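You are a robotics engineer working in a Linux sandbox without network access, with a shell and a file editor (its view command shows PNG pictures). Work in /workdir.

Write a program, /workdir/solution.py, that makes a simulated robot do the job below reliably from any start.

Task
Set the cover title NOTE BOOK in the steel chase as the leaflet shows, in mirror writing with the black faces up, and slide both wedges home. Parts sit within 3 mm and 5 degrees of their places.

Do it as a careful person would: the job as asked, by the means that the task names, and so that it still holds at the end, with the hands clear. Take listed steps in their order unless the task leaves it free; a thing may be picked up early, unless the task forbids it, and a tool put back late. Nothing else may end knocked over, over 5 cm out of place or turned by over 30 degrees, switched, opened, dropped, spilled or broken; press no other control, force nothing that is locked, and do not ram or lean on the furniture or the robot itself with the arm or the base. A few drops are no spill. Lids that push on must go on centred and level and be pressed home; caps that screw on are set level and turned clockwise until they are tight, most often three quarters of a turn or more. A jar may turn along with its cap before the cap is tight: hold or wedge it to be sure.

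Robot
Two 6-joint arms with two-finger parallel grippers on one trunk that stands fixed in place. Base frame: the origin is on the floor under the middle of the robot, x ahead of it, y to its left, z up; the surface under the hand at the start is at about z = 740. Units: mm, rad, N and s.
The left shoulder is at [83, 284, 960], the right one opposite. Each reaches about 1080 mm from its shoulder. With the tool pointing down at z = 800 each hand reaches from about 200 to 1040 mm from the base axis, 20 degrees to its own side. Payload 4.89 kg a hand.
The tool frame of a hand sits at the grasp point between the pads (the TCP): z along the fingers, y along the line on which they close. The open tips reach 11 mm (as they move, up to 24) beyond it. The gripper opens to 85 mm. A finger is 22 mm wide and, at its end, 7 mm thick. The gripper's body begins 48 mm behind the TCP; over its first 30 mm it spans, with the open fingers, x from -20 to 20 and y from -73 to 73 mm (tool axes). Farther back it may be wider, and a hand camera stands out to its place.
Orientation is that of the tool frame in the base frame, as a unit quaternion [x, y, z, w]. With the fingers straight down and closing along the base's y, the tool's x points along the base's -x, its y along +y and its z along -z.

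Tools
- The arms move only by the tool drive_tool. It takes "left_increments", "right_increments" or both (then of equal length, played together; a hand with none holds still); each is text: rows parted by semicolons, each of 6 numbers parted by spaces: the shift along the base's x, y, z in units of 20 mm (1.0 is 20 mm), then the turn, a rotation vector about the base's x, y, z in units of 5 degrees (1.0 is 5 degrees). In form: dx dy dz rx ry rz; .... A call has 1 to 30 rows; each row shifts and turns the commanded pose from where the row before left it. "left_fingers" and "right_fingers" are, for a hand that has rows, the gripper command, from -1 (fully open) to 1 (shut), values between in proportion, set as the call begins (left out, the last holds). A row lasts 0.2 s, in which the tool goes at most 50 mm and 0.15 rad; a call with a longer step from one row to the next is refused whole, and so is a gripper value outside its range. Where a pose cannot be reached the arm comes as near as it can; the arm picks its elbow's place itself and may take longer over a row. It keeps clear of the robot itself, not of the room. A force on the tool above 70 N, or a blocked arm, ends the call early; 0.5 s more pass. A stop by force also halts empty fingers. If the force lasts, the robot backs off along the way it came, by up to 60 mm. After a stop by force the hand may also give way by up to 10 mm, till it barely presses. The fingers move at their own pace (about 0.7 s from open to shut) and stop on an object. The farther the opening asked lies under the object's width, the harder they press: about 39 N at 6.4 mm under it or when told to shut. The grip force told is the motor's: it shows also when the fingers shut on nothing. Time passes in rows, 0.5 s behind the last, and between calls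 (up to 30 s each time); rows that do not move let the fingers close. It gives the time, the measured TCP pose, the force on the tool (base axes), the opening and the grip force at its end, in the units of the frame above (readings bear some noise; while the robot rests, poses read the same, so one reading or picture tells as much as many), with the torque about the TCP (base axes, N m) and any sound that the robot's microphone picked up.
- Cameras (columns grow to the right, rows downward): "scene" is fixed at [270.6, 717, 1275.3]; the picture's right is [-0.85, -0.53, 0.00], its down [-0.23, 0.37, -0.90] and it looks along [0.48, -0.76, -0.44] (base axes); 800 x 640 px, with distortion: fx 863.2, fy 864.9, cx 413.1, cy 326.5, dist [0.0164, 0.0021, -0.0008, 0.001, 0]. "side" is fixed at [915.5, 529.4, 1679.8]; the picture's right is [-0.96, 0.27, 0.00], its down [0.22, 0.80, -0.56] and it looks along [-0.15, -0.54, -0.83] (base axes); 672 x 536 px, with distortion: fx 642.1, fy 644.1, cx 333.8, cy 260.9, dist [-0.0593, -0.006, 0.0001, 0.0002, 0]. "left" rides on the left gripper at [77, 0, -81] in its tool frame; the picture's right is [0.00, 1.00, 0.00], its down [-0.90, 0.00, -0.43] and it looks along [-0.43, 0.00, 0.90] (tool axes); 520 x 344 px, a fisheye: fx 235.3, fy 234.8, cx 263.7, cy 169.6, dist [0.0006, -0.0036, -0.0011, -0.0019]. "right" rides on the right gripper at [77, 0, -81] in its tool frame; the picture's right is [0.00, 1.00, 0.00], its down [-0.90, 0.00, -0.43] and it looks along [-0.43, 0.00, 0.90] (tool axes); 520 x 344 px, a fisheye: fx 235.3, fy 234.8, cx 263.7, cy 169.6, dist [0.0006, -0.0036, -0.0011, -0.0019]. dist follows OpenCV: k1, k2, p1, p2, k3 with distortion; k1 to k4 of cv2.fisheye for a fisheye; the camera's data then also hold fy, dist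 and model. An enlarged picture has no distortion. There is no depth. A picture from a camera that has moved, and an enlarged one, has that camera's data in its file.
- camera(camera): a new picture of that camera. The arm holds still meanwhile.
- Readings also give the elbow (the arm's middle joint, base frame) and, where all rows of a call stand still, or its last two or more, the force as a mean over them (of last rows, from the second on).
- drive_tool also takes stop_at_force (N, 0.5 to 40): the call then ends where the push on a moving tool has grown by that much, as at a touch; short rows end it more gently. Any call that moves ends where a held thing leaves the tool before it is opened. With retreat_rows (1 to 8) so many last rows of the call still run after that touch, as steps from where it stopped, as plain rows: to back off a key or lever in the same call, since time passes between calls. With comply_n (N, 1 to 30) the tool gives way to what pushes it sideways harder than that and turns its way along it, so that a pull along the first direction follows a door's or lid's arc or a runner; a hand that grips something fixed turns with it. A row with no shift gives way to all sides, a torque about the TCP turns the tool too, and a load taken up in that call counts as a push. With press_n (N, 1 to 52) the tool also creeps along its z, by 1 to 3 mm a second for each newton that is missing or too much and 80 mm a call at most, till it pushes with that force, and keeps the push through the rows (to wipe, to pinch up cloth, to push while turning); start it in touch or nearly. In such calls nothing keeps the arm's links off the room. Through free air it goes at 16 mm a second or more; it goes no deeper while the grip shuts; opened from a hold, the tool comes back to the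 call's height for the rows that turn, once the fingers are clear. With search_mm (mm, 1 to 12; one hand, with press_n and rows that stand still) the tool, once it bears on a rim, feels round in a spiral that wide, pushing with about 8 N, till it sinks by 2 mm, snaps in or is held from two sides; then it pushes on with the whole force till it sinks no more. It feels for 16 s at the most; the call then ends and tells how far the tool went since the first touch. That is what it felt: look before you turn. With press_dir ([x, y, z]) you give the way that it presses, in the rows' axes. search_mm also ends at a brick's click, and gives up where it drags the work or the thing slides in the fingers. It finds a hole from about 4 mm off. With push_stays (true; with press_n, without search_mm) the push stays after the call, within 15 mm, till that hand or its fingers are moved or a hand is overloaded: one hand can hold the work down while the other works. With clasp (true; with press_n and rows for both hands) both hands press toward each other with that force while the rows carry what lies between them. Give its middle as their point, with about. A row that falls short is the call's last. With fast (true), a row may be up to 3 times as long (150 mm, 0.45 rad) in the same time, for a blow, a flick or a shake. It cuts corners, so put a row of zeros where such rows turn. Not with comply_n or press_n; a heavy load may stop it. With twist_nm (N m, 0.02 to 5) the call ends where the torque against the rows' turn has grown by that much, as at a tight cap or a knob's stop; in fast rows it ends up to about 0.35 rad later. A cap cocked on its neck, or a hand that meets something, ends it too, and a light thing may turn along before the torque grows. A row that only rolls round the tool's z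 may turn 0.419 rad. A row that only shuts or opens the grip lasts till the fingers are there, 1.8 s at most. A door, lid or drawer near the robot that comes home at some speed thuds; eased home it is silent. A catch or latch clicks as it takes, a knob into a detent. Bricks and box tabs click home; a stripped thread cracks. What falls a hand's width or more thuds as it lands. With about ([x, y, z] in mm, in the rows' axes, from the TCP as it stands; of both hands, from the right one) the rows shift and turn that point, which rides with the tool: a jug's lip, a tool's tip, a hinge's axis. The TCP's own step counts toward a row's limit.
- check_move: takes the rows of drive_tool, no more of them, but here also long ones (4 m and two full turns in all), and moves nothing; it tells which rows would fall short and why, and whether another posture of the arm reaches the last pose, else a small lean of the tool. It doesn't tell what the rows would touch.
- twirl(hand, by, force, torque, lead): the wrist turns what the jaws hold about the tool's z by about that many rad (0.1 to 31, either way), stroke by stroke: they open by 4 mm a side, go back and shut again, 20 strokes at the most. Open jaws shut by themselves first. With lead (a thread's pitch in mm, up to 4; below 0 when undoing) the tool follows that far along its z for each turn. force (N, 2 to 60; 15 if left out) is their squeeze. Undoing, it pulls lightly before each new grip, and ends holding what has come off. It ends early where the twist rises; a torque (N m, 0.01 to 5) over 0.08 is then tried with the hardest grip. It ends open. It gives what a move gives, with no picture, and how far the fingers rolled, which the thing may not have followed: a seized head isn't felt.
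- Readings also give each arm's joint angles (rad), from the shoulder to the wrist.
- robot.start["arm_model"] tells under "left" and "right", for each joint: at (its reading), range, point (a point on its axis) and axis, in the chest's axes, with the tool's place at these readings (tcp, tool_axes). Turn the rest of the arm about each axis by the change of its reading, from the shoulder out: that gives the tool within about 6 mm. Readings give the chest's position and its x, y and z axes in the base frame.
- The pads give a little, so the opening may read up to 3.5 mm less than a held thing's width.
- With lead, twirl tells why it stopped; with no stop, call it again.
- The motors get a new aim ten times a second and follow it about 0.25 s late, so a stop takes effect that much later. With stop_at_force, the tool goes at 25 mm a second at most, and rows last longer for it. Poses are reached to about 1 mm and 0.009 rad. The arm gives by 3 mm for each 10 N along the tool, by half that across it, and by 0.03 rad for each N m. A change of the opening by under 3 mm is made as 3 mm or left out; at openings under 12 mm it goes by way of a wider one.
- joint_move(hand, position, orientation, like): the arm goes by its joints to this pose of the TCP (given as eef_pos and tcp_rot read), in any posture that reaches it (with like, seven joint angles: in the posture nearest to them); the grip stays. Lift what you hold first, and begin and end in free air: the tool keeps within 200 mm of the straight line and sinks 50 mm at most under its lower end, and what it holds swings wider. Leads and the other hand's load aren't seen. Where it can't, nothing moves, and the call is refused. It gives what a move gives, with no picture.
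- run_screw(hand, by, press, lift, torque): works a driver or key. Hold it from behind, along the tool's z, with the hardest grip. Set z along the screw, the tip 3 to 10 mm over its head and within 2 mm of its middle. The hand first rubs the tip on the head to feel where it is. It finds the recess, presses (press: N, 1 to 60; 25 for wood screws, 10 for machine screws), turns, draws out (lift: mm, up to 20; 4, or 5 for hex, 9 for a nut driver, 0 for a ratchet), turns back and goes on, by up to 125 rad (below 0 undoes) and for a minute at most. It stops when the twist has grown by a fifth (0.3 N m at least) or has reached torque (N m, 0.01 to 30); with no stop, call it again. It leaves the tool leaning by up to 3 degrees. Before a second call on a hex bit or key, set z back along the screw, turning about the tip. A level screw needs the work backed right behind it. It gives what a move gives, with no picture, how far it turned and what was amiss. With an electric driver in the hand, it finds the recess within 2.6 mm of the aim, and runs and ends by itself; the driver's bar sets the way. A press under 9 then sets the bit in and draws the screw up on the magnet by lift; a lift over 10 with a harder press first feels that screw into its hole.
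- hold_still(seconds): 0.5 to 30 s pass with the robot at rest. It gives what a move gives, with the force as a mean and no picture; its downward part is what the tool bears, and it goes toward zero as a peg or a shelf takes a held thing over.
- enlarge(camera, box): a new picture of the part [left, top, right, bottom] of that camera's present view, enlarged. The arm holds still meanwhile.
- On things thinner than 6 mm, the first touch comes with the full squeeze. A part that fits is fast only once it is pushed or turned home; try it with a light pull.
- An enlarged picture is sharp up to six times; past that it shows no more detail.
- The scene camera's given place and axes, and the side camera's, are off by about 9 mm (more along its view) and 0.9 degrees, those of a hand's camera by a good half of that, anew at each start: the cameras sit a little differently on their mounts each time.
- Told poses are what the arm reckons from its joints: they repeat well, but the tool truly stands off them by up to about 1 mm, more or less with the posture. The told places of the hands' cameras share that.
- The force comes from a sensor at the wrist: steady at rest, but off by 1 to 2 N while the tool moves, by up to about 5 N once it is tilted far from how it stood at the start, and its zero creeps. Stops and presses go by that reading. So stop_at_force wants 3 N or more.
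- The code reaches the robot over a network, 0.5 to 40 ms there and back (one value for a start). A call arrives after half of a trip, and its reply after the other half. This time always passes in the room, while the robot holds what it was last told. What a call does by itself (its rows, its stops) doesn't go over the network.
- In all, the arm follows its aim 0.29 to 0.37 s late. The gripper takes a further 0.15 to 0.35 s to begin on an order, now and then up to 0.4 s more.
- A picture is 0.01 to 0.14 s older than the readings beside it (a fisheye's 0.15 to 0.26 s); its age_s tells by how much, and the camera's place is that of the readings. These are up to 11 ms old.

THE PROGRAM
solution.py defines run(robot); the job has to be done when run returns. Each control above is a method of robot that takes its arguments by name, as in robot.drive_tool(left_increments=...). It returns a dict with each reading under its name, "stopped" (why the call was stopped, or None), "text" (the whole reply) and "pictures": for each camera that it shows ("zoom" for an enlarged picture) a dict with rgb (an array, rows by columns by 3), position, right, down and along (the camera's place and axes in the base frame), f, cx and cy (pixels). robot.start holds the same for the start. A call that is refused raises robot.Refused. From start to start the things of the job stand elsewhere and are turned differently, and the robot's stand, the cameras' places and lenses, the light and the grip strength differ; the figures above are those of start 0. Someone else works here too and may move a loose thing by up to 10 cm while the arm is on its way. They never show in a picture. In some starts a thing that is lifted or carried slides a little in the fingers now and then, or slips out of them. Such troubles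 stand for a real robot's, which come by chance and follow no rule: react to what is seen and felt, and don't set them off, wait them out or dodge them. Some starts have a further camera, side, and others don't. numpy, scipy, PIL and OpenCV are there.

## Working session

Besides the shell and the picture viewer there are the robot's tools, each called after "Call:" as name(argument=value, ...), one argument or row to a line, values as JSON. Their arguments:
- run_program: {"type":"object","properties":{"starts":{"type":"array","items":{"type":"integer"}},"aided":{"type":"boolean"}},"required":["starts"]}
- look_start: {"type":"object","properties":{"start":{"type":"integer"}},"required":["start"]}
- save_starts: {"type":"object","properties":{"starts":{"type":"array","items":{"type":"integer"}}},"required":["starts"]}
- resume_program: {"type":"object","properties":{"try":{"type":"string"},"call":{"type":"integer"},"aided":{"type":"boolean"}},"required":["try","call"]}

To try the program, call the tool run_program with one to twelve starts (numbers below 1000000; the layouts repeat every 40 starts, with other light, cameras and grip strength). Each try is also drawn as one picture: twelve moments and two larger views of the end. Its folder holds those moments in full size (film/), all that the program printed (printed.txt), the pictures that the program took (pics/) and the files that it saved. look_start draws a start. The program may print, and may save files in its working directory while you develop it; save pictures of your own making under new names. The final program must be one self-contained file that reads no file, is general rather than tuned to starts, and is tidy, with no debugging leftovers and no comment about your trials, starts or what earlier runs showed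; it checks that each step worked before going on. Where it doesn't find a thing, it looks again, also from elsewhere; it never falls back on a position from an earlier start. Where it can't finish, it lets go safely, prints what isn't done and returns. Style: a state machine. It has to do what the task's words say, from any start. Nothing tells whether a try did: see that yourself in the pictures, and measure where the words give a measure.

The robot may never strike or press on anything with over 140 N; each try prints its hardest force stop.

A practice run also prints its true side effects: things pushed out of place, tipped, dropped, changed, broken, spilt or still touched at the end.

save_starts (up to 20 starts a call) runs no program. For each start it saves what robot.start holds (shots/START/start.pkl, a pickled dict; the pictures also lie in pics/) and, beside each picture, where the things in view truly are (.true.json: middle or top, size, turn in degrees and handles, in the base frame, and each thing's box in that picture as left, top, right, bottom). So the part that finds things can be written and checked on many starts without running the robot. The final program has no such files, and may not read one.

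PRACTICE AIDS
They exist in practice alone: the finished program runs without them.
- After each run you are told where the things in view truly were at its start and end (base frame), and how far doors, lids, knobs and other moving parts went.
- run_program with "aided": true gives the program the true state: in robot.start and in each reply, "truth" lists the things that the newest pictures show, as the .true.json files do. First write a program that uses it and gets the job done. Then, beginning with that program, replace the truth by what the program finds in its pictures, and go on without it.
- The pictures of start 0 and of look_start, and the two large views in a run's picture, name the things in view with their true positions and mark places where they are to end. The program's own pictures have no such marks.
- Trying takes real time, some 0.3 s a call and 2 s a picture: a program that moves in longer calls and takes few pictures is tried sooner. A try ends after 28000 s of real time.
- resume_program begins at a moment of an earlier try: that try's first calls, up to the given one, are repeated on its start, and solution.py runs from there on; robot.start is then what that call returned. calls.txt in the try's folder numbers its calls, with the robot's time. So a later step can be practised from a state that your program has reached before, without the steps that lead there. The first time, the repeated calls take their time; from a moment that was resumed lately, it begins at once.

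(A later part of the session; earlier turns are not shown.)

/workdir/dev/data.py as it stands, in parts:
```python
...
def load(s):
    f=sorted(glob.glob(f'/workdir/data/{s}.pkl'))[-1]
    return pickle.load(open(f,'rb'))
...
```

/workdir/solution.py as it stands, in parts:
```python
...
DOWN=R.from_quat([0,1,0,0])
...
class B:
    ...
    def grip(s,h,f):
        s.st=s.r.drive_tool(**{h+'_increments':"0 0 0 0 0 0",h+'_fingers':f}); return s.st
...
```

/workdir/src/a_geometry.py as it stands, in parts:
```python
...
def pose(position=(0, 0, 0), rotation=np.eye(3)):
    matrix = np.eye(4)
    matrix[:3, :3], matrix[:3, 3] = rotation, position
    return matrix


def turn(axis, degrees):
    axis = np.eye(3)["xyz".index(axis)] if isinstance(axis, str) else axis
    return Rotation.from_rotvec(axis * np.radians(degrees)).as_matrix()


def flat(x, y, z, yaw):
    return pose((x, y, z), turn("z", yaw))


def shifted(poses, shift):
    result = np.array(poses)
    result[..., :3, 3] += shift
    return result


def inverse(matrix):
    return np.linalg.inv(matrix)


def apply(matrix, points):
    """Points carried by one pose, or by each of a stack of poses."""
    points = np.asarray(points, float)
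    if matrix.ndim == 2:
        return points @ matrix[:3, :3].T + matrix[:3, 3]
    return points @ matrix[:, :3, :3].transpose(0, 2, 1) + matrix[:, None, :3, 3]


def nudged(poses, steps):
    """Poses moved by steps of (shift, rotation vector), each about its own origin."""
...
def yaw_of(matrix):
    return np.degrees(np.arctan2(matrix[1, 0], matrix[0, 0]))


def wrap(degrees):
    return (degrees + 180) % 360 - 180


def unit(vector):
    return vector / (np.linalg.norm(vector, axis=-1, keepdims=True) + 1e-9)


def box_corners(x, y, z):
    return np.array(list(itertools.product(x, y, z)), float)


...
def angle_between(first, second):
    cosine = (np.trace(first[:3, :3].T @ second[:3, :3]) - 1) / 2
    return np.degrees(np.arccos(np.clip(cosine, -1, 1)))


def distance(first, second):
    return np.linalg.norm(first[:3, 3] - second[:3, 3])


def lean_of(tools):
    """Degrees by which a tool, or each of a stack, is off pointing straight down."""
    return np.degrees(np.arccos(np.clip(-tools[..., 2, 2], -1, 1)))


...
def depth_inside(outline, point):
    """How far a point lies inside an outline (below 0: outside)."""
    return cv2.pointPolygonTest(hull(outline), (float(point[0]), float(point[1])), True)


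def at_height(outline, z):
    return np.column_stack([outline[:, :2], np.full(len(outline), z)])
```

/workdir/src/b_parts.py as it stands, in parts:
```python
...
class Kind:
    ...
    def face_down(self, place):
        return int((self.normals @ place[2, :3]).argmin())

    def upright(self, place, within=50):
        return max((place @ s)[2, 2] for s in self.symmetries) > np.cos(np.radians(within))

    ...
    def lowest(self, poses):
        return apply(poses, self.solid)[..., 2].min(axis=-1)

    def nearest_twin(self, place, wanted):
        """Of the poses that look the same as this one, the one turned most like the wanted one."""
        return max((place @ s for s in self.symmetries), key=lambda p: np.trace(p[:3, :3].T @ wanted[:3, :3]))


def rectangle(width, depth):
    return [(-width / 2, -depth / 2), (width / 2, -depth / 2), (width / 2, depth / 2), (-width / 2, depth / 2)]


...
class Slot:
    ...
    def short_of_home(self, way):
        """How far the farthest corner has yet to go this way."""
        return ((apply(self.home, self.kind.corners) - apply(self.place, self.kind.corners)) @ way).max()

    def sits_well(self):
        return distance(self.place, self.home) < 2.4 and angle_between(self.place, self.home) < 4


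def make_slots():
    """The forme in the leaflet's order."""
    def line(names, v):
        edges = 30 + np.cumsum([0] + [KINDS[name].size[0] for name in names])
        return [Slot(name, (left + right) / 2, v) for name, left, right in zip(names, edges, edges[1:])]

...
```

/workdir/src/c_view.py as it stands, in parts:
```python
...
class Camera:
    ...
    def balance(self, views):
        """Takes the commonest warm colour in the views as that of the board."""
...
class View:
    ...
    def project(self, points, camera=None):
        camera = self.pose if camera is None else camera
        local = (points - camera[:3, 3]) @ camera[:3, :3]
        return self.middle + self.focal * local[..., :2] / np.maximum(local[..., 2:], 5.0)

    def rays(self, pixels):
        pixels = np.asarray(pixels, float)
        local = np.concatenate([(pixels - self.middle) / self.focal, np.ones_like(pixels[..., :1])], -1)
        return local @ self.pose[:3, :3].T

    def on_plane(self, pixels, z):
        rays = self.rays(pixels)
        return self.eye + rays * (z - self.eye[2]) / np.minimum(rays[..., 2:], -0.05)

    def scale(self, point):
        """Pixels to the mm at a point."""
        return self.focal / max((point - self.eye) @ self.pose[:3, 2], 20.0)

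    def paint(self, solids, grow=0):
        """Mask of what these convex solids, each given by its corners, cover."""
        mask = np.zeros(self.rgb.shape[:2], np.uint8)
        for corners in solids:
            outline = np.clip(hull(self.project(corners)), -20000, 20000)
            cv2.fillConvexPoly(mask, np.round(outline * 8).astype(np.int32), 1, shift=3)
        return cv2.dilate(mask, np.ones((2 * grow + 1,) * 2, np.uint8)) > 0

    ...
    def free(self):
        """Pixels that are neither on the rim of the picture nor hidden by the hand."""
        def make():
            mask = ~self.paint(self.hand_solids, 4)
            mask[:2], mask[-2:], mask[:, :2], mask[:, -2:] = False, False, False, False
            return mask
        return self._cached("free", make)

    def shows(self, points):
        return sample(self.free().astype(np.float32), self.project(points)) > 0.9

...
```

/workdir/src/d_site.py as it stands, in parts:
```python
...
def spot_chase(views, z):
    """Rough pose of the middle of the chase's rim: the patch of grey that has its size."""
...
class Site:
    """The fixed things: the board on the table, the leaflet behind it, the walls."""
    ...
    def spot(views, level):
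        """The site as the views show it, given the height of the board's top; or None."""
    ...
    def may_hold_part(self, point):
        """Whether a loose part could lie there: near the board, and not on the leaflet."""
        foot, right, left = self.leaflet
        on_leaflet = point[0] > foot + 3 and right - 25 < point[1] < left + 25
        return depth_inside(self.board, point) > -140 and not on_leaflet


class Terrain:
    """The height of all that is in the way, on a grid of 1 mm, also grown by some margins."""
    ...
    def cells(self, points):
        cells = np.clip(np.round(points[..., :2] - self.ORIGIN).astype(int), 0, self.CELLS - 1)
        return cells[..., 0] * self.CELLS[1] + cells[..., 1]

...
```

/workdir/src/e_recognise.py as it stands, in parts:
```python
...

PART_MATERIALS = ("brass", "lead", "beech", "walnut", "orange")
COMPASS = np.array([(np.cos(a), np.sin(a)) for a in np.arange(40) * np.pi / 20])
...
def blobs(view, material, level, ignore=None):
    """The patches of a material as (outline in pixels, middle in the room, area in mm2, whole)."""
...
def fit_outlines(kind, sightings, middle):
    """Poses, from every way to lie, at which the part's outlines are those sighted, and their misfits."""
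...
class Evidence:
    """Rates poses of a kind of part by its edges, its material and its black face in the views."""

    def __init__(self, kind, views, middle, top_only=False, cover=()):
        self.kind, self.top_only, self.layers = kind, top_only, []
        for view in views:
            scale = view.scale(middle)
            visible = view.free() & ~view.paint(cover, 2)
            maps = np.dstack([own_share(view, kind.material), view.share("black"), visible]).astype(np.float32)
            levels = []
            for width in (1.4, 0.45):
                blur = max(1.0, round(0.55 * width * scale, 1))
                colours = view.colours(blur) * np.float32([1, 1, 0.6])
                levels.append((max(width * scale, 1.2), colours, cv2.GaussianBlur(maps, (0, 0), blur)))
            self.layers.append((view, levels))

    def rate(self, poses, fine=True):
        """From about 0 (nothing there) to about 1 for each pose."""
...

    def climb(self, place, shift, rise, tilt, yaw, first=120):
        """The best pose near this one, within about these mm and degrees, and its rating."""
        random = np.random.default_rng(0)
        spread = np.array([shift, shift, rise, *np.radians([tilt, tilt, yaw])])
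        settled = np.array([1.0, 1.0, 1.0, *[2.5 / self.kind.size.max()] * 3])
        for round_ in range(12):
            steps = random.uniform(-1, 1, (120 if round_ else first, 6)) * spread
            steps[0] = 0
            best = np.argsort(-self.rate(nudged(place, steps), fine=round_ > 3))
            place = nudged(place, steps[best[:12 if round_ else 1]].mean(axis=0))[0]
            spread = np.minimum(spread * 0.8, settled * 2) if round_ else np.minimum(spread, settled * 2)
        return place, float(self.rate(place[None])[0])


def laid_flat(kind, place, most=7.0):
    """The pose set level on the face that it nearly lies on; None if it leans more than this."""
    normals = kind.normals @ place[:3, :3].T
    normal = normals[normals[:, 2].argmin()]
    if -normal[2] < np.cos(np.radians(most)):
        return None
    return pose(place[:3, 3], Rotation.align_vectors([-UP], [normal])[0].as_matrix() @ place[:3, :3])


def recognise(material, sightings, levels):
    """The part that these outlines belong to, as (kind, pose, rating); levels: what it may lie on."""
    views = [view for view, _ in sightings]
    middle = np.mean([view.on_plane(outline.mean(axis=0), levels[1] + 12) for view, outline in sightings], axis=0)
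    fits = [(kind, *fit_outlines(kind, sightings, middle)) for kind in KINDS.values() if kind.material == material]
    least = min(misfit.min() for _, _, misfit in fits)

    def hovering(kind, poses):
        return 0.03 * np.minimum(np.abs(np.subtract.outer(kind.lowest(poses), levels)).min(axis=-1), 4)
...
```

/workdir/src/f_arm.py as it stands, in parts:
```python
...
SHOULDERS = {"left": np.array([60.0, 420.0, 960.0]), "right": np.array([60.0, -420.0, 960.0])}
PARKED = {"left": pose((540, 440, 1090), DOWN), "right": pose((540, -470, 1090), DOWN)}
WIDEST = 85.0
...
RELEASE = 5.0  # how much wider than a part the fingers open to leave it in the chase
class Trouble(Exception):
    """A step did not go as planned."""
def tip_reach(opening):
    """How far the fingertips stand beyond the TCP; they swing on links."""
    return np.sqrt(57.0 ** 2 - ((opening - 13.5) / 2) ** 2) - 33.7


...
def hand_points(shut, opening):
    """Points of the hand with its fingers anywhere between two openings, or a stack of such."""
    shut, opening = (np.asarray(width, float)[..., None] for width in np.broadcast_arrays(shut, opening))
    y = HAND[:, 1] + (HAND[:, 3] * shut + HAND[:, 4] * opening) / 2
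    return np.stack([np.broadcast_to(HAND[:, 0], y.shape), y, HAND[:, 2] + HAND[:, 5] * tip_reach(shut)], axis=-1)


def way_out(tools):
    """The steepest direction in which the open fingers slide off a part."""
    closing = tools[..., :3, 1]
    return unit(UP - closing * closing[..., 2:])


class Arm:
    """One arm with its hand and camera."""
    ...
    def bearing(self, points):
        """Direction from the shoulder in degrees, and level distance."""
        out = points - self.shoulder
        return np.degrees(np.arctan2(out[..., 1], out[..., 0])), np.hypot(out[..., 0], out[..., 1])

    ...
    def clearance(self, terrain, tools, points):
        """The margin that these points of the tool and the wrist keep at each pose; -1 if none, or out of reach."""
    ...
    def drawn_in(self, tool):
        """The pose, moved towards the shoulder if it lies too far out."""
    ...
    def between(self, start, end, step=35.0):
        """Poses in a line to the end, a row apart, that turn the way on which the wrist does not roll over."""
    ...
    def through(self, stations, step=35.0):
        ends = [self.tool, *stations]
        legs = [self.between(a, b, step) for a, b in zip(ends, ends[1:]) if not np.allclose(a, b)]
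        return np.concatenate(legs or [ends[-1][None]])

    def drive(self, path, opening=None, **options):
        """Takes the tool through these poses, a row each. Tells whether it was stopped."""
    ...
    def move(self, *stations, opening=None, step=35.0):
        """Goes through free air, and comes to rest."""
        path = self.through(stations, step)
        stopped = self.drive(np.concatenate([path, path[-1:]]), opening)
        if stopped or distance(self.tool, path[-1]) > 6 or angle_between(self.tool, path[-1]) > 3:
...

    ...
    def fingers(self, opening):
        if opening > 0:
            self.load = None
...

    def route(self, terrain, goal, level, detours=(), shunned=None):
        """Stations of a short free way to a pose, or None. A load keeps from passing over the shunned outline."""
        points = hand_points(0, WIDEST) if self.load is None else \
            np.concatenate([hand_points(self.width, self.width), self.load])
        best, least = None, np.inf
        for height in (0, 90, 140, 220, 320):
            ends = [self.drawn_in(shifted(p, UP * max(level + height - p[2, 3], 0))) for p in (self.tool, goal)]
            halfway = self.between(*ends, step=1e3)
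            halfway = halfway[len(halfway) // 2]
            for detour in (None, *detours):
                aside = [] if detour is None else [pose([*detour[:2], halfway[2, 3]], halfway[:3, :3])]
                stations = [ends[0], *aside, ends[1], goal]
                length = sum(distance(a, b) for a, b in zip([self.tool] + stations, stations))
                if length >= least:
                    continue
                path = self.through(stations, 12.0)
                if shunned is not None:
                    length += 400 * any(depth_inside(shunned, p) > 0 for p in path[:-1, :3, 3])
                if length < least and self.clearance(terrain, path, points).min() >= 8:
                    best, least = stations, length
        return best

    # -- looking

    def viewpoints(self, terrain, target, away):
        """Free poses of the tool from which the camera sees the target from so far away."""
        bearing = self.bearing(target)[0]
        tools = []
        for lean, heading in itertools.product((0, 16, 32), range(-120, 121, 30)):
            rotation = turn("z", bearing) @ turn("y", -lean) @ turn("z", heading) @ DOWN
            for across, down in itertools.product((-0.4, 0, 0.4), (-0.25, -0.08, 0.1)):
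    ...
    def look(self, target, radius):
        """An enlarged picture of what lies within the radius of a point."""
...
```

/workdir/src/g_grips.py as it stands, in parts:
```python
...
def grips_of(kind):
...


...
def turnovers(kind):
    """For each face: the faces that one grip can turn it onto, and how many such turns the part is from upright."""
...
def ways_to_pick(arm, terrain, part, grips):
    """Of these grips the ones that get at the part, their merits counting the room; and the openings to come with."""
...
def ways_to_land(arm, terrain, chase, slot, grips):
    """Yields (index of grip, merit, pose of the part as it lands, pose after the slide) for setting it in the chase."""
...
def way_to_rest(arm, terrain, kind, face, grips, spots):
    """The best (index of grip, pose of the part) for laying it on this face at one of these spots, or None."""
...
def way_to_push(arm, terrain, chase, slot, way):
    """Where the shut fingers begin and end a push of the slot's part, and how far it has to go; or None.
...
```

```bash
cd /workdir; python3 - <<'E'
p='/workdir/src/e_recognise.py'; s=open(p).read()
s=s.replace('PART_MATERIALS = ("brass", "lead", "beech", "walnut", "orange")','PART_MATERIALS = ("orange", "brass", "walnut", "lead", "beech")')
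s=s.replace('''top_only=False, cover=()):''','''top_only=False, cover=(), held=False):''')
s=s.replace('''visible = view.free() & ~view.paint(cover, 2)''','''visible = (view.free() | held) & ~view.paint(cover)''')
a=s.index('    def climb('); b=s.index('def laid_flat')
s=s[:a]+'''    def climb(self, place, spread, axes=np.eye(3), first=120):
        """The best pose near this one, and its rating. spread: mm along and degrees about the axes."""
        random = np.random.default_rng(0)
        spread = np.append(spread[:3], np.radians(spread[3:]))
        settled = np.repeat([2.0, 5 / self.kind.size.max()], 3)
        for round_ in range(12):
            steps = (random.uniform(-1, 1, (120 if round_ else first, 6)) * spread).reshape(-1, 3) @ axes.T
            steps = steps.reshape(-1, 6)
            steps[0] = 0
            best = np.argsort(-self.rate(nudged(place, steps), fine=round_ > 3))
            place = nudged(place, steps[best[:12 if round_ else 1]].mean(axis=0))[0]
            spread = np.minimum(spread * (0.8 if round_ else 1), settled)
        return place, float(self.rate(place[None])[0])


'''+s[b:]
a=s.index('def recognise(')
s=s[:a]+'''def crossing(sightings, z):
    """The point at which the sight lines to these outlines meet; in doubt, at this height."""
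    matrix, vector = np.diag([0, 0, 0.01]), 0.01 * z * UP
    for view, outline in sightings:
        ray = unit(view.rays((outline.min(axis=0) + outline.max(axis=0)) / 2))
        matrix, vector = matrix + np.eye(3) - np.outer(ray, ray), vector + view.eye - ray * (ray @ view.eye)
    return np.linalg.solve(matrix, vector)


def recognise(material, sightings, levels, expected=None):
    """The part that these outlines belong to, as (kind, pose, rating).

    levels: the heights that it may lie on; expected: a (kind, pose) that is likelier than others.
    """
    views = [view for view, _ in sightings]
    middle = crossing(sightings, levels[0] + 18)
    sight = unit(np.mean([view.eye for view in views], axis=0) - middle)
    fits = [(kind, *fit_outlines(kind, sightings, middle)) for kind in KINDS.values() if kind.material == material]
    least = min(misfit.min() for _, _, misfit in fits)

    def hovering(kind, place):
        return min(kind.lowest(place) - levels, key=abs)

    def odds(kind, place):
        likely = expected is not None and kind is expected[0] \\
            and angle_between(kind.nearest_twin(place, expected[1]), expected[1]) < 15
        return 0.04 * kind.upright(place) + 0.04 * likely - 0.02 * np.clip(abs(hovering(kind, place)) - 1, 0, 5)

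    guesses = []
    for kind, poses, misfit in fits:
        poses = poses[misfit < least + 0.9]
        if len(poses):
            evidence = Evidence(kind, views, middle)
            guesses += [(r + odds(kind, p), evidence, p) for r, p in zip(evidence.rate(poses, fine=False), poses)]
    tried, results = [], []
    for _, evidence, place in sorted(guesses, key=lambda g: -g[0]):
        kind, swing = evidence.kind, 150 / evidence.kind.size.max()
        if len(tried) == 5 or any(k is kind and angle_between(kind.nearest_twin(place, p), p) < 12 for k, p in tried):
            continue
        tried.append((kind, place))
        place, rating = evidence.climb(place, (1.2, 1.2, 1.2, swing, swing, swing))
        level = laid_flat(kind, place)
        if level is not None:
            level, level_rating = evidence.climb(level, (0.8, 0.8, 0.8, 0, 0, 0.4 * swing))
            if level_rating > rating - 0.04:
                place, rating = level, level_rating
        results.append((rating + odds(kind, place), kind, place, rating))
    _, kind, place, rating = max(results, key=lambda r: r[0])
    if abs(hovering(kind, place)) < 4:
        place = shifted(place, -sight * hovering(kind, place) / sight[2])
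    return kind, place, rating
'''
open(p,'w').write(s)

p='/workdir/src/f_arm.py'; s=open(p).read()
a=s.index('    def route('); b=s.index('    # -- looking')
s=s[:a]+'''    def route(self, terrain, goal, opening, level, detours, shunned=None):
        """Stations of a short free way to a pose, or None. It avoids passing over the shunned outline."""
        points = hand_points(*sorted([self.opening, opening]))
        if self.load is not None:
            points = np.concatenate([points, self.load, (self.load[:, None] + self.load).reshape(-1, 3) / 2])
        ends = np.array([self.tool, goal])
        at_ends = self.clearance(terrain, ends, points)
        best, least = None, np.inf
        for height in (0, 100, 150, 230, 330):
            raised = [self.drawn_in(shifted(end, UP * max(level + height - end[2, 3], 0))) for end in ends]
            turning = self.between(*raised, step=1e3)
            halfway = turning[(len(turning) - 1) // 2][:3, :3]
            for detour in (None, *detours):
                aside = [] if detour is None else [pose([*detour[:2], max(p[2, 3] for p in raised)], halfway)]
                stations = [raised[0], *aside, raised[1], goal]
                length = sum(distance(a, b) for a, b in zip([self.tool] + stations, stations))
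                if length >= least:
                    continue
                path = self.through(stations, 12.0)
                if shunned is not None:
                    length += 400 * any(depth_inside(shunned, p) > 0 for p in path[:, :3, 3])
                near_end = np.linalg.norm(path[:, None, :3, 3] - ends[:, :3, 3], axis=2) < 30
                needed = np.where(near_end, np.minimum(at_ends, 3), 8).min(axis=1)
                if length < least and (self.clearance(terrain, path, points) >= needed).all():
                    best, least = stations, length
        return best

'''+s[b:]
open(p,'w').write(s)
E
cat > src/h_job.py <<'E'
# ---------------------------------------------------------------- the job

RIM_TO_CHASE = pose((-CHASE_INSIDE[0] / 2, CHASE_INSIDE[1] / 2, -WALL))
CARRY_HEIGHT = 45.0  # of a carried part's underside over the board
GOOD_RATING = 0.55


class Part:
    """A loose part: at first a patch of some material, and once inspected a kind with a pose."""

    def __init__(self, material, outline, middle, area):
        self.material, self.outline, self.middle, self.area = material, outline, middle, area
        self.kind = self.place = None
        self.moved = False
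        self.failures = 0

    def lies(self, kind, place):
        self.kind, self.place = kind, place
        self.middle, self.outline = place[:3, 3], apply(place, kind.solid)

    def sure(self):
        """Whether its kind is beyond doubt; a letter has to show its face for that."""
        return self.kind is not None and (self.kind.glyph is None or self.kind.upright(self.place))

    def radius(self):
        return np.linalg.norm(self.outline - self.middle, axis=1).max()

    def roofs(self):
        return [at_height(self.outline, self.middle[2] + 12)] if self.kind is None else self.kind.roofs(self.place)


class Workshop:
    """What is known about the table, and the ways to learn more."""

    def __init__(self, robot):
        self.arms = {side: Arm(robot, side) for side in SHOULDERS}
        self.arm = None  # the one at work; the other is parked
        self.level = TABLE + BOARD
        self.site = self.rim = None
        self.slots, self.loose = make_slots(), []

    @property
    def chase(self):
        return self.rim @ RIM_TO_CHASE

    def filled(self):
        return [slot for slot in self.slots if slot.place is not None]

    def chase_outline(self, size=CHASE_OUTSIDE):
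        return apply(self.rim, at_height(np.array(rectangle(*size)), 0))

    def in_chase(self, point):
        return depth_inside(self.chase_outline(), point) > 0

    def terrain(self, without=None):
        outer, inner = self.chase_outline(), self.chase_outline(CHASE_INSIDE)
        roofs = self.site.roofs() + [inner - WALL * UP]
        roofs += [np.array([outer[i - 1], outer[i], inner[i], inner[i - 1]]) for i in range(4)]
        roofs += [roof for part in self.loose if part is not without for roof in part.roofs()]
        roofs += [roof for slot in self.filled() if slot is not without
                  for roof in slot.kind.roofs(self.chase @ slot.place)]
        return Terrain(self.level - BOARD, roofs)

    # -- getting about

    def use(self, side):
        if self.arm not in (None, self.arms[side]):
            self.travel(PARKED[self.arm.side], WIDEST)
        self.arm = self.arms[side]
        return self.arm

    def arm_for(self, point):
        right, left = (self.arms[side].bearing(point)[1] for side in ("right", "left"))
        return self.use("right" if right < max(850, left) and point[1] < 150 else "left")

    def travel(self, goal, opening=None, terrain=None):
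        """Takes the working hand to a pose, clear of all that is known."""
        arm, stations = self.arm, [goal]
        if self.site is not None:
            detours = [*self.chase_outline(CHASE_OUTSIDE + 20), (self.site.leaflet[0] - 170, goal[1, 3])]
            forme = apply(self.chase, at_height(np.array(rectangle(190, 110)) + [65, -25], 0))
            stations = arm.route(terrain or self.terrain(), goal, arm.opening if opening is None else opening,
                                 self.level, detours, None if arm.load is None else forme)
            if stations is None:
                raise Trouble("no free way")
        arm.move(*stations, opening=opening, step=40 if arm.load is None else 28)

    def view_of(self, target, radius, away, earlier=(), variety=45.0, slant=24.0):
        """A picture of a point from a handy place that differs from those of the earlier views by up to variety."""
        arm, terrain = self.arm, self.terrain()
        tools = np.concatenate([arm.viewpoints(terrain, target, away * farther) for farther in (1, 1.3)])
        if not len(tools):
            raise Trouble("no place to look from")
        cameras = tools @ arm.mount
        sights, lengths = unit(cameras[:, :3, 3] - target), np.linalg.norm(cameras[:, :3, 3] - target, axis=1)

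        def degrees_off(directions, direction):
            return np.degrees(np.arccos(np.clip(directions @ direction, -1, 1)))

        apart = np.full(len(tools), variety)
        for view in earlier:
            turned = degrees_off(cameras[:, :3, 0], view.told[:3, 0])
            apart = np.minimum(apart, degrees_off(sights, unit(view.eye - target)) + 0.3 * turned * (variety > 60))
        cost = 0.8 * np.abs(degrees_off(sights, UP) - slant) + 0.25 * lean_of(tools) + 0.3 * (lengths - away) - apart
        cost += 0.04 * degrees_off(tools[:, :3, 0], arm.tool[:3, 0]) + 0.04 * degrees_off(tools[:, :3, 0], -np.eye(3)[0])
        self.travel(tools[cost.argmin()], None if arm.load is not None else WIDEST, terrain)
        return arm.look(target, radius)

    # -- finding things

    def overview(self, shift):
        """Pictures of the whole work place from high up."""
        views = []
        for side, rows in (("left", (250,)), ("right", (0, -235, -470))):
            arm, own = self.use(side), []
            for row, y in enumerate(rows):
                for x, lean in ((617, 0), (800, 15))[::-1 if row % 2 else 1]:
                    self.travel(pose((x - abs(shift), y + shift, 1040), turn("y", -lean) @ DOWN), WIDEST)
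                    eye = (arm.tool @ arm.mount)[:3, 3]
                    own.append(arm.look(eye - 370 * turn("y", -lean - 11) @ UP, 215))
            if arm.camera.board_colour is None and not arm.camera.balance(own):
                raise Trouble("the board is not to be seen")
            views += own
        return views

    def take_stock(self, views):
        """Brings the list of loose parts in line with these views."""
        in_forme = [apply(self.chase @ slot.place, slot.kind.solid) for slot in self.filled()]
        steel = [np.concatenate([self.chase_outline(), self.chase_outline() - (WALL + FLOOR) * UP])]
        for material in PART_MATERIALS:
            seen = []
            for view in views:
                ignored = view.paint(in_forme + steel * (material == "lead"), 4)
                for outline, middle, area, whole in blobs(view, material, self.level + 12, ignored):
                    if self.site.may_hold_part(middle) and area < (1500 if material == "lead" else 9000):
                        part = Part(material, view.on_plane(outline, middle[2]), middle, area)
                        seen.append((whole + unit(view.eye - middle)[2], part))

            def gone(part):
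                in_sight = any(v.shows(part.outline).all() and unit(v.eye - part.middle)[2] > 0.75 for v in views)
                there = any(depth_inside(part.outline, other.middle) > -10 for _, other in seen)
                return part.material == material and in_sight and not there and not self.in_chase(part.middle)

            self.loose = [part for part in self.loose if not gone(part)]
            for _, part in sorted(seen, key=lambda s: -s[0]):
                if all(depth_inside(other.outline, part.middle) < -4 for other in self.loose):
                    self.loose.append(part)

    def follow_chase(self, view):
        """Measures the chase anew, looking farther afield if need be. Tells whether this view sufficed."""
        rim = fit_rim([view], self.rim, (5, 2))
        if rim is not None:
            self.rim = rim
            return True
        views = []
        for _ in range(3):
            views.append(self.view_of(self.rim[:3, 3], 240, 330, views, slant=15))
            for guess in (spot_chase(views, self.rim[2, 3]), self.rim):
                rim = guess if guess is None else fit_rim(views, guess, (12, 4, 2))
                if rim is not None:
                    self.rim = facing_like(rim, yaw_of(self.rim))
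                    return False
        raise Trouble("the chase is not to be found")

    def identify(self, part):
        """Looks at a part from several sides for its kind and pose. Tells whether that worked."""
        self.arm_for(part.middle)
        in_forme = [apply(self.chase @ slot.place, slot.kind.solid) for slot in self.filled()]
        levels = [0, BOARD] + [BOARD + FLOOR, BOARD + FLOOR + WALL] * self.in_chase(part.middle)
        levels = np.array(levels) + self.level - BOARD
        expected = (part.kind, part.place) if part.moved else None
        middle, radius = part.middle, part.radius() + 22
        views, sightings = [], []
        while len(views) < 5:
            views.append(self.view_of(middle, radius, 140 + 0.8 * radius, views, slant=24 if len(views) < 2 else 36))
            view, pixel = views[-1], views[-1].project(middle)
            found = blobs(view, part.material, middle[2], view.paint(in_forme, 2))
            blob = max(found, key=lambda b: depth_inside(b[0], pixel), default=None)
            if blob is None or depth_inside(blob[0], pixel) < -15 * view.scale(middle):
                return False
            outline, middle, _, whole = blob
            if not whole:
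                radius = min(radius * 1.3, 130)
                continue
            sightings.append((view, outline))
            if len(sightings) < 2:
                continue
            kind, place, rating = recognise(part.material, sightings, levels, expected)
            face_shown = max(unit(v.eye - place[:3, 3]) @ place[:3, 2] for v, _ in sightings) > 0.3
            if rating > GOOD_RATING and (kind.glyph is None or face_shown) or rating > 0.45 and len(sightings) > 3:
                part.lies(kind, place)
                self.loose = [other for other in self.loose
                              if other is part or depth_inside(part.outline, other.middle) < -3]
                return True
        return False

    def locate(self, slot, view, sure):
        """Measures where a slot's part lies in the chase; if not sure of it, anywhere on its way home. Gives the rating."""
        kind, chase = slot.kind, self.chase
        cover = [apply(chase @ other.place, other.kind.solid) for other in self.filled()
                 if other.kind.height > kind.height + 0.5]
        cover = [np.maximum(solid, [-np.inf, -np.inf, chase[2, 3] + kind.height]) for solid in cover]
        evidence = Evidence(kind, [view], (chase @ slot.place)[:3, 3], top_only=True, cover=cover)
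        swing = 120 / kind.size.max()
        results = [evidence.climb(chase @ slot.place, (2, 2, 0, 0, 0, swing), chase[:3, :3])]
        if not sure:
            way = (slot.home - slot.place)[:3, 3] / 2
            results.append(evidence.climb(chase @ slot.home, (2.5, 2.5, 0, 0, 0, swing), chase[:3, :3]))
            results.append(evidence.climb(chase @ shifted(slot.place, way), (*(np.abs(way[:2]) + 5), 0, 0, 0, 6 + swing),
                                          chase[:3, :3], first=1500))
        place, rating = max(results, key=lambda r: r[1])
        slot.place = inverse(chase) @ place
        return rating

    def resting_spots(self, terrain, part):
        """Free spots on the board or the table before it, in easy reach of the right hand; the best first."""
        points = box_corners(np.arange(420, self.site.leaflet[0] - 70, 15), np.arange(-480, 121, 15), [0])
        points = points[[depth_inside(self.site.table, point) > 30 for point in points]]
        points[:, 2] = terrain.heights.ravel()[terrain.cells(points)]
        room = np.maximum(terrain.room(points, self.level), terrain.room(points, self.level - BOARD))
        room -= np.linalg.norm(part.kind.size) / 2
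        far = self.arms["right"].bearing(points)[1]
        cost = 0.15 * np.linalg.norm(points - part.middle, axis=1) - 2 * np.minimum(room, 70) \
            + 0.1 * np.linalg.norm(points - self.rim[:3, 3], axis=1) + 0.5 * np.abs(far - np.clip(far, 520, 720))
        usable = (room > 18) & (far > 430) & (far < 820)
        spots = []
        for point in points[usable][np.argsort(cost[usable])]:
            if len(spots) < 10 and all(np.linalg.norm(point - spot) > 60 for spot in spots):
                spots.append(point)
        return spots


def facing_like(rim, yaw):
    """The chase is the same both ways round: the way that is nearer to this yaw."""
    return rim if abs(wrap(yaw_of(rim) - yaw)) <= 90 else rim @ flat(0, 0, 0, 180)


class Job(Workshop):
    """The state machine. Each state does one step, checks it and returns the next state."""

    def __init__(self, robot):
        super().__init__(robot)
        self.slot = None      # the slot being filled
        self.part = None      # the part being handled
        self.grip = None      # how it is held, as one of Grips
        self.opening = None   # with which the fingers come to it
        self.face = None      # the face to lay it down on; None if it goes into the chase
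        self.goal = None      # its pose as it lands, and after the slide in the chase
        self.shove = None     # the slot and the direction of the next push
        self.calibrated = False
        self.surveys = self.troubles = 0

    def begin(self):
        for side in ("right", "left"):
            self.arm = self.arms[side]
            self.travel(PARKED[side], WIDEST)
        return self.survey

    def survey(self):
        """Finds the chase, the site and the loose parts."""
        self.surveys += 1
        if self.surveys > 6:
            return self.give_up
        views = self.overview((0, 50, -40)[(self.surveys - 1) % 3])
        if not self.calibrated:
            rim, site = spot_chase(views, self.level + FLOOR + WALL), Site.spot(views, self.level)
            if rim is None or site is None:
                return self.survey
            self.rim, self.site = facing_like(rim, -90), site
            self.calibrate(views)
            self.site = Site.spot(views, self.level) or site
        self.loose = [part for part in self.loose if part.sure() and not part.failures]
        self.take_stock(views)
        return self.choose

    def calibrate(self, survey_views):
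        """Feels the height of the chase's floor, and fits both hand cameras to the chase's rim."""
        arm = self.use("right")
        touch = pose(self.rim[:3, 3] + (tip_reach(0) - WALL) * UP, DOWN)
        self.travel(shifted(touch, 50 * UP), 0)
        touched = arm.feel(shifted(touch, -15 * UP), 4, slow=22)
        floor = arm.tool[2, 3] - tip_reach(0)
        arm.move(shifted(touch, 50 * UP))
        if not touched:
            raise Trouble("the chase's floor was not felt")
        self.rim[2, 3] = floor + WALL
        for side, count in (("left", 5), ("right", 6)):
            self.use(side).camera.error = np.eye(4)
            views = []
            for index in range(count):
                views.append(self.view_of(self.rim[:3, 3], 135, (230, 330)[index % 2], views, variety=90, slant=18))
            self.arm.views = views
        rim = fit_rim(self.arms["right"].views, self.rim, (14, 5, 2), calibrate=True)
        by_left = rim if rim is None else fit_rim(self.arms["left"].views, rim, (14, 5, 2), calibrate=True, known=True)
        if by_left is None or distance(by_left, rim) > 4 or distance(rim, self.rim) > 40:
            raise Trouble("the views of the chase do not agree")
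        self.rim, self.level, self.calibrated = rim, floor - FLOOR, True

    def likeliest(self):
        """The loose part to deal with next: one that is in the way in the chase, or the best for the slot."""
        kind = self.slot.kind
        usable = [part for part in self.loose if part.failures < 4]
        strays = [part for part in usable if self.in_chase(part.middle)]

        def rank(part):
            doubt = 0 if part.kind is kind else 1 if part.kind is None else 2
            misfit = abs(np.log(part.area / (1.3 * kind.size[0] * kind.size[1])))
            return doubt + part.failures, round(misfit), not part.moved, np.linalg.norm(part.middle - self.rim[:3, 3])

        fitting = [part for part in usable if part.material == kind.material and (part.kind is kind or not part.sure())]
        return min(strays or fitting, key=rank, default=None)

    def choose(self):
        self.slot = next((slot for slot in self.slots if slot.place is None), None)
        if self.slot is None:
            return self.finish
        self.part = self.likeliest()
        return self.survey if self.part is None else self.inspect

    def inspect(self):
        if not self.identify(self.part):
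            self.part.failures += 1
            return self.search
        return self.plan if self.likeliest() is self.part else self.choose

    def search(self):
        """Looks around the place where the part in question was last known to be."""
        middle = np.append(self.part.middle[:2], self.level + 12)
        self.arm_for(middle)
        if self.part.failures > 1 and self.part in self.loose:
            self.loose.remove(self.part)
        views = []
        for _ in range(2):
            views.append(self.view_of(middle, 170, 280, views, slant=15))
        self.take_stock(views)
        return self.choose

    def plan(self):
        """Decides which hand takes the part how: straight into the chase, or to a free spot, turning it over."""
        part, slot, kind = self.part, self.slot, self.part.kind
        terrain = self.terrain(without=part)
        picks = {side: ways_to_pick(arm, terrain, part, grips_of(kind)) for side, arm in self.arms.items()}
        options = []
        if kind is slot.kind:
            landings = ways_to_land(self.arms["right"], terrain, self.chase, slot, picks["right"][0])
            options += [(merit + 0.3 + part.moved, "right", index, None) for index, merit, _, _ in landings]
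        onto, steps = turnovers(kind)
        now, spots = kind.face_down(part.place), self.resting_spots(terrain, part)
        for face, side in itertools.product([now] + onto[now], picks):
            if spots and len(picks[side][0]) and (face == now or steps[face] < steps[now]):
                rest = way_to_rest(self.arms[side], terrain, kind, face, picks[side][0], spots)
                if rest is not None:
                    merit = picks[side][0].merits[rest[0]] + 0.3 * (side == "right") + 2.0 * (face != now)
                    options.append((merit, side, rest[0], face))
        if not options:
            return self.make_room
        _, side, index, self.face = max(options, key=lambda option: option[0])
        self.grip, self.opening = picks[side][0][[index]], picks[side][1][index]
        self.use(side)
        return self.pick

    def make_room(self):
        """No grip gets at the part: its nearest neighbour is measured and moved away."""
        part = self.part
        part.failures += 1
        gaps = {other: min(-depth_inside(other.outline, corner) for corner in part.outline)
                for other in self.loose if other is not part and other.failures < 3}
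        self.part = min(gaps, key=gaps.get, default=None)
        if self.part is None or gaps[self.part] > 40:
            return self.choose
        unknown = self.part.kind is None
        return self.plan if self.identify(self.part) and not unknown else self.choose

    def pick(self):
        """Takes the part, and checks by the opening that it is the right thing, held the right way."""
        arm, part, width = self.arm, self.part, self.grip.widths[0]
        tool = part.place @ self.grip.tools[0]
        out = way_out(tool)
        tips = apply(tool, hand_points(width, self.opening))[:, 2].min()
        rise = max(part.outline[:, 2].max(), self.level + 23) + 14 - tips
        above = arm.drawn_in(shifted(tool, out * rise / out[2]))
        self.travel(above, self.opening)
        arm.feel(tool, 6, slow=3)
        if distance(arm.tool, tool) > 4:
            arm.move(above)
            raise Trouble("the fingers met something on the way to the part")
        arm.fingers(0)
        if not -4.5 < arm.opening - width < 2.5:
            arm.fingers(max(self.opening, arm.opening + 6))
            arm.move(above)
            raise Trouble("the fingers did not close on the part")
        slip = apply(inverse(tool), arm.tool[:3, 3]) * [1, 0, 1]
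        self.hold(self.grip.tools[0] @ pose(slip))
        arm.width, part.moved = arm.opening, True
        rise = self.level + CARRY_HEIGHT - part.kind.lowest(part.place)
        arm.move(shifted(arm.tool, 18 * out), arm.drawn_in(shifted(tool, 18 * out + UP * (rise - 18 * out[2]))), step=15)
        return self.carry

    def hold(self, tool_on_part):
        self.grip.tools[0] = tool_on_part
        self.arm.load = apply(inverse(tool_on_part), self.part.kind.solid)

    def aim(self):
        """Finds the goal for the part as it is held, and gives the tool's pose over it."""
        arm, kind, terrain = self.arm, self.part.kind, self.terrain(without=self.part)
        if self.face is None:
            landing = max(ways_to_land(arm, terrain, self.chase, self.slot, self.grip), key=lambda w: w[1], default=None)
            if landing is None:
                self.face = kind.face_down(self.part.place)
            else:
                self.goal = landing[2:]
        if self.face is not None:
            spots = self.resting_spots(terrain, self.part)
            rests = (way_to_rest(arm, terrain, kind, face, self.grip, spots)
                     for face in (self.face, kind.face_down(self.part.place)))
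            rest = next(filter(None, rests), None)
            self.goal = (self.part.place if rest is None else rest[1]), None
        rise = self.level + CARRY_HEIGHT - kind.lowest(self.goal[0])
        return shifted(self.goal[0] @ self.grip.tools[0], rise * UP), terrain

    def carry(self):
        """Brings the part over its goal, and looks how it sits in the fingers and where the chase is."""
        arm, kind = self.arm, self.part.kind
        above, terrain = self.aim()
        for _ in range(3):
            self.travel(above, terrain=terrain)
            place = arm.tool @ inverse(self.grip.tools[0])
            view = arm.look(place[:3, 3], 85)
            evidence = Evidence(kind, [view], place[:3, 3], held=True)
            near, rating = evidence.climb(place, (1.5, 0.5, 1.5, 0, 60 / kind.size.max(), 1), arm.tool[:3, :3])
            far, far_rating = evidence.climb(place, (12, 0.5, 9, 0, 14, 1), arm.tool[:3, :3], first=2500)
            if far_rating > max(rating + 0.08, GOOD_RATING):
                self.hold(inverse(far) @ arm.tool)
            elif rating > GOOD_RATING and kind.size.max() > 70:
                self.hold(inverse(near) @ arm.tool)
            if self.face is None:
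                self.follow_chase(view)
            above, terrain = self.aim()
            if distance(above, arm.tool) < 15 and angle_between(above, arm.tool) < 15:
                arm.move(above)
                return self.lower
        raise Trouble("the part does not come to rest over its goal")

    def lower(self):
        """Sets the part down by touch and lets go; in the chase it is first slid up to its left neighbour."""
        arm, part, slot = self.arm, self.part, self.slot
        above, tool = arm.tool, self.goal[0] @ self.grip.tools[0]
        touched = arm.feel(shifted(tool, -9 * UP), 4, slow=13)
        if not touched or arm.tool[2, 3] - tool[2, 3] > 7:
            arm.move(above)
            raise Trouble("the part did not land where it should")
        if self.face is None and slot.slack is not None:
            left, down = self.chase[:3, :3] @ TO_LEFT, arm.tool[2, 3]
            arm.move(shifted(arm.tool, 1.8 * UP))
            touched = arm.feel(shifted(arm.tool, left * (distance(*self.goal) + 3)), 5, slow=20)
            arm.move(shifted(arm.tool, -left * slot.slack + UP * (down + 0.3 - arm.tool[2, 3])))
        place = laid_flat(part.kind, arm.tool @ inverse(self.grip.tools[0]), 45)
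        place[2, 3] = self.goal[0][2, 3]
        arm.fingers(self.grip.widths[0] + (RELEASE if self.face is None else 10))
        part.lies(part.kind, place)
        tips = apply(arm.tool, hand_points(arm.opening, arm.opening))[:, 2].min()
        rise = max(part.outline[:, 2].max(), self.level + 30) + 12 - tips
        arm.move(arm.drawn_in(shifted(arm.tool, rise * UP)), step=12)
        if self.face is not None:
            return self.choose
        self.loose.remove(part)
        slot.place = part.kind.nearest_twin(inverse(self.chase) @ place, slot.home)
        self.shove = slot, slot.way
        return self.push

    def push(self):
        """Pushes a part in the chase until it meets resistance."""
        arm, (slot, way) = self.use("right"), self.shove
        slot.pushes += 1
        plan = way_to_push(arm, self.terrain(without=slot), self.chase, slot, way)
        if plan is None:
            return self.check
        start, end, all_the_way = plan
        direction = self.chase[:3, :3] @ way
        rise = UP * (self.chase[2, 3] + 36 + tip_reach(0) - start[2, 3])
        self.travel(shifted(start, rise), 0)
        arm.feel(start, 5, slow=3)
        if distance(arm.tool, start) < 2.5:
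            beyond = (8 if slot.is_wedge else 3) * all_the_way
            slot.jammed = arm.feel(shifted(end, direction * beyond), 9 if slot.is_wedge else 6, slow=beyond + 10)
        back = shifted(arm.tool, -direction * min(2, distance(arm.tool, start)))
        arm.move(back, shifted(back, rise), step=12)
        return self.check

    def check(self):
        """Measures the forme, and has gaps closed."""
        self.use("right")
        middle = apply(self.chase, [80, -60, 15])
        view = self.view_of(middle, 125, 240, slant=15)
        while not self.follow_chase(view):
            view = self.view_of(apply(self.chase, [80, -60, 15]), 125, 240, [view], slant=15)
        for slot in self.filled():
            if self.locate(slot, view, sure=slot is not self.shove[0]) < 0.4:
                middle = (self.chase @ slot.place)[:3, 3]
                self.part = Part(slot.kind.material, apply(self.chase @ slot.place, slot.kind.solid), middle, 500)
                slot.place = None
                return self.search
        for slot in self.filled()[::-1]:
            for way in [slot.way] if slot.is_wedge else [TO_HEAD, TO_LEFT]:
                short = not slot.jammed if slot.is_wedge else slot.short_of_home(way) > 1.3
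                if short and slot.pushes < 4 and way_to_push(self.arm, self.terrain(without=slot), self.chase, slot, way):
                    self.shove = slot, way
                    return self.push
        return self.choose

    def recover(self):
        """After a trouble: a part that is still held goes to a free spot; else the hand rises and looks around."""
        arm = self.arm
        self.troubles += 1
        if self.troubles > 25:
            return self.give_up
        if self.site is None or not self.calibrated:
            return self.survey
        if self.part is not None:
            self.part.failures += 1
        rise = max(self.level + 90 - arm.tool[2, 3], 0)
        arm.drive(arm.through([arm.drawn_in(shifted(arm.tool, rise * UP))], 12))
        if arm.load is not None:
            self.face = self.part.kind.face_down(self.part.place)
            return self.carry
        if self.part not in self.loose:
            return self.check if self.shove else self.survey
        if arm.width is not None and arm.opening < 2:
            self.part.middle = arm.tool[:3, 3]
            self.loose.remove(self.part)
        return self.search

    def give_up(self):
        """Sets down what is still held."""
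        arm = self.arm
        if arm.load is not None:
            arm.feel(shifted(arm.tool, UP * (self.level - 20 - apply(arm.tool, arm.load)[:, 2].min())), 4)
            arm.fingers(arm.opening + 10)
            arm.drive(arm.through([arm.drawn_in(shifted(arm.tool, 70 * UP))], 12))
        return self.finish

    def finish(self):
        """Takes the hand away and tells what is not done."""
        undone = [slot.kind.name for slot in self.slots if slot.place is None or not slot.sits_well()]
        undone += ["wedge not tight" for slot in self.filled() if slot.is_wedge and not slot.jammed]
        print("Not done: " + ", ".join(undone) if undone else "The forme is set and locked.")
        self.travel(PARKED[self.arm.side], WIDEST)
        return None


def run(robot):
    job = Job(robot)
    state = job.begin
    for _ in range(900):
        try:
            state = state()
        except (Trouble, robot.Refused):
            state = None if state == job.finish else job.finish if state == job.give_up else job.recover
        if state is None:
            return
    job.give_up()()
E
cat > dev/build.py <<'E'
import glob,sys
src="\n\n".join(open(f).read() for f in sorted(glob.glob('/workdir/src/*.py')))
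if 'final' not in sys.argv:
    src+="\n\n"+open('/workdir/dev/hooks.py').read()
    for a in sys.argv[1:]:
        if '=' in a: src+="\n"+a+"\n"
        if a.endswith('.pkl'):
            import base64; src+="\nRESUME=%r\n"%base64.b64encode(open(a,'rb').read())
open('/workdir/solution.py','w').write(src); compile(src,'solution.py','exec')
E
cat > dev/hooks.py <<'E'
# ======== development hooks ========
import pickle, time, traceback, base64, copy, os
RESUME=None; STOP_AFTER=99; VERBOSE=1; KEEP=False
class Spy:
    def __init__(s,robot): s.r=robot; s.start=robot.start; s.Refused=robot.Refused; s.n=0; s.truth={}; s.pics=0; s.t=0; s.last=[]
    def __getattr__(s,name):
        def call(**kw):
            s.n+=1
            r=getattr(s.r,name)(**kw)
            s.t=r.get('time',s.t)
            if name=='enlarge': s.pics+=1; s.last=r.get('truth') or []
            if r.get('stopped') and 'as much as was asked' not in r['stopped']: log('   STOP',r['stopped'][:150])
            return r
        return call
SPY=None; JOB=None
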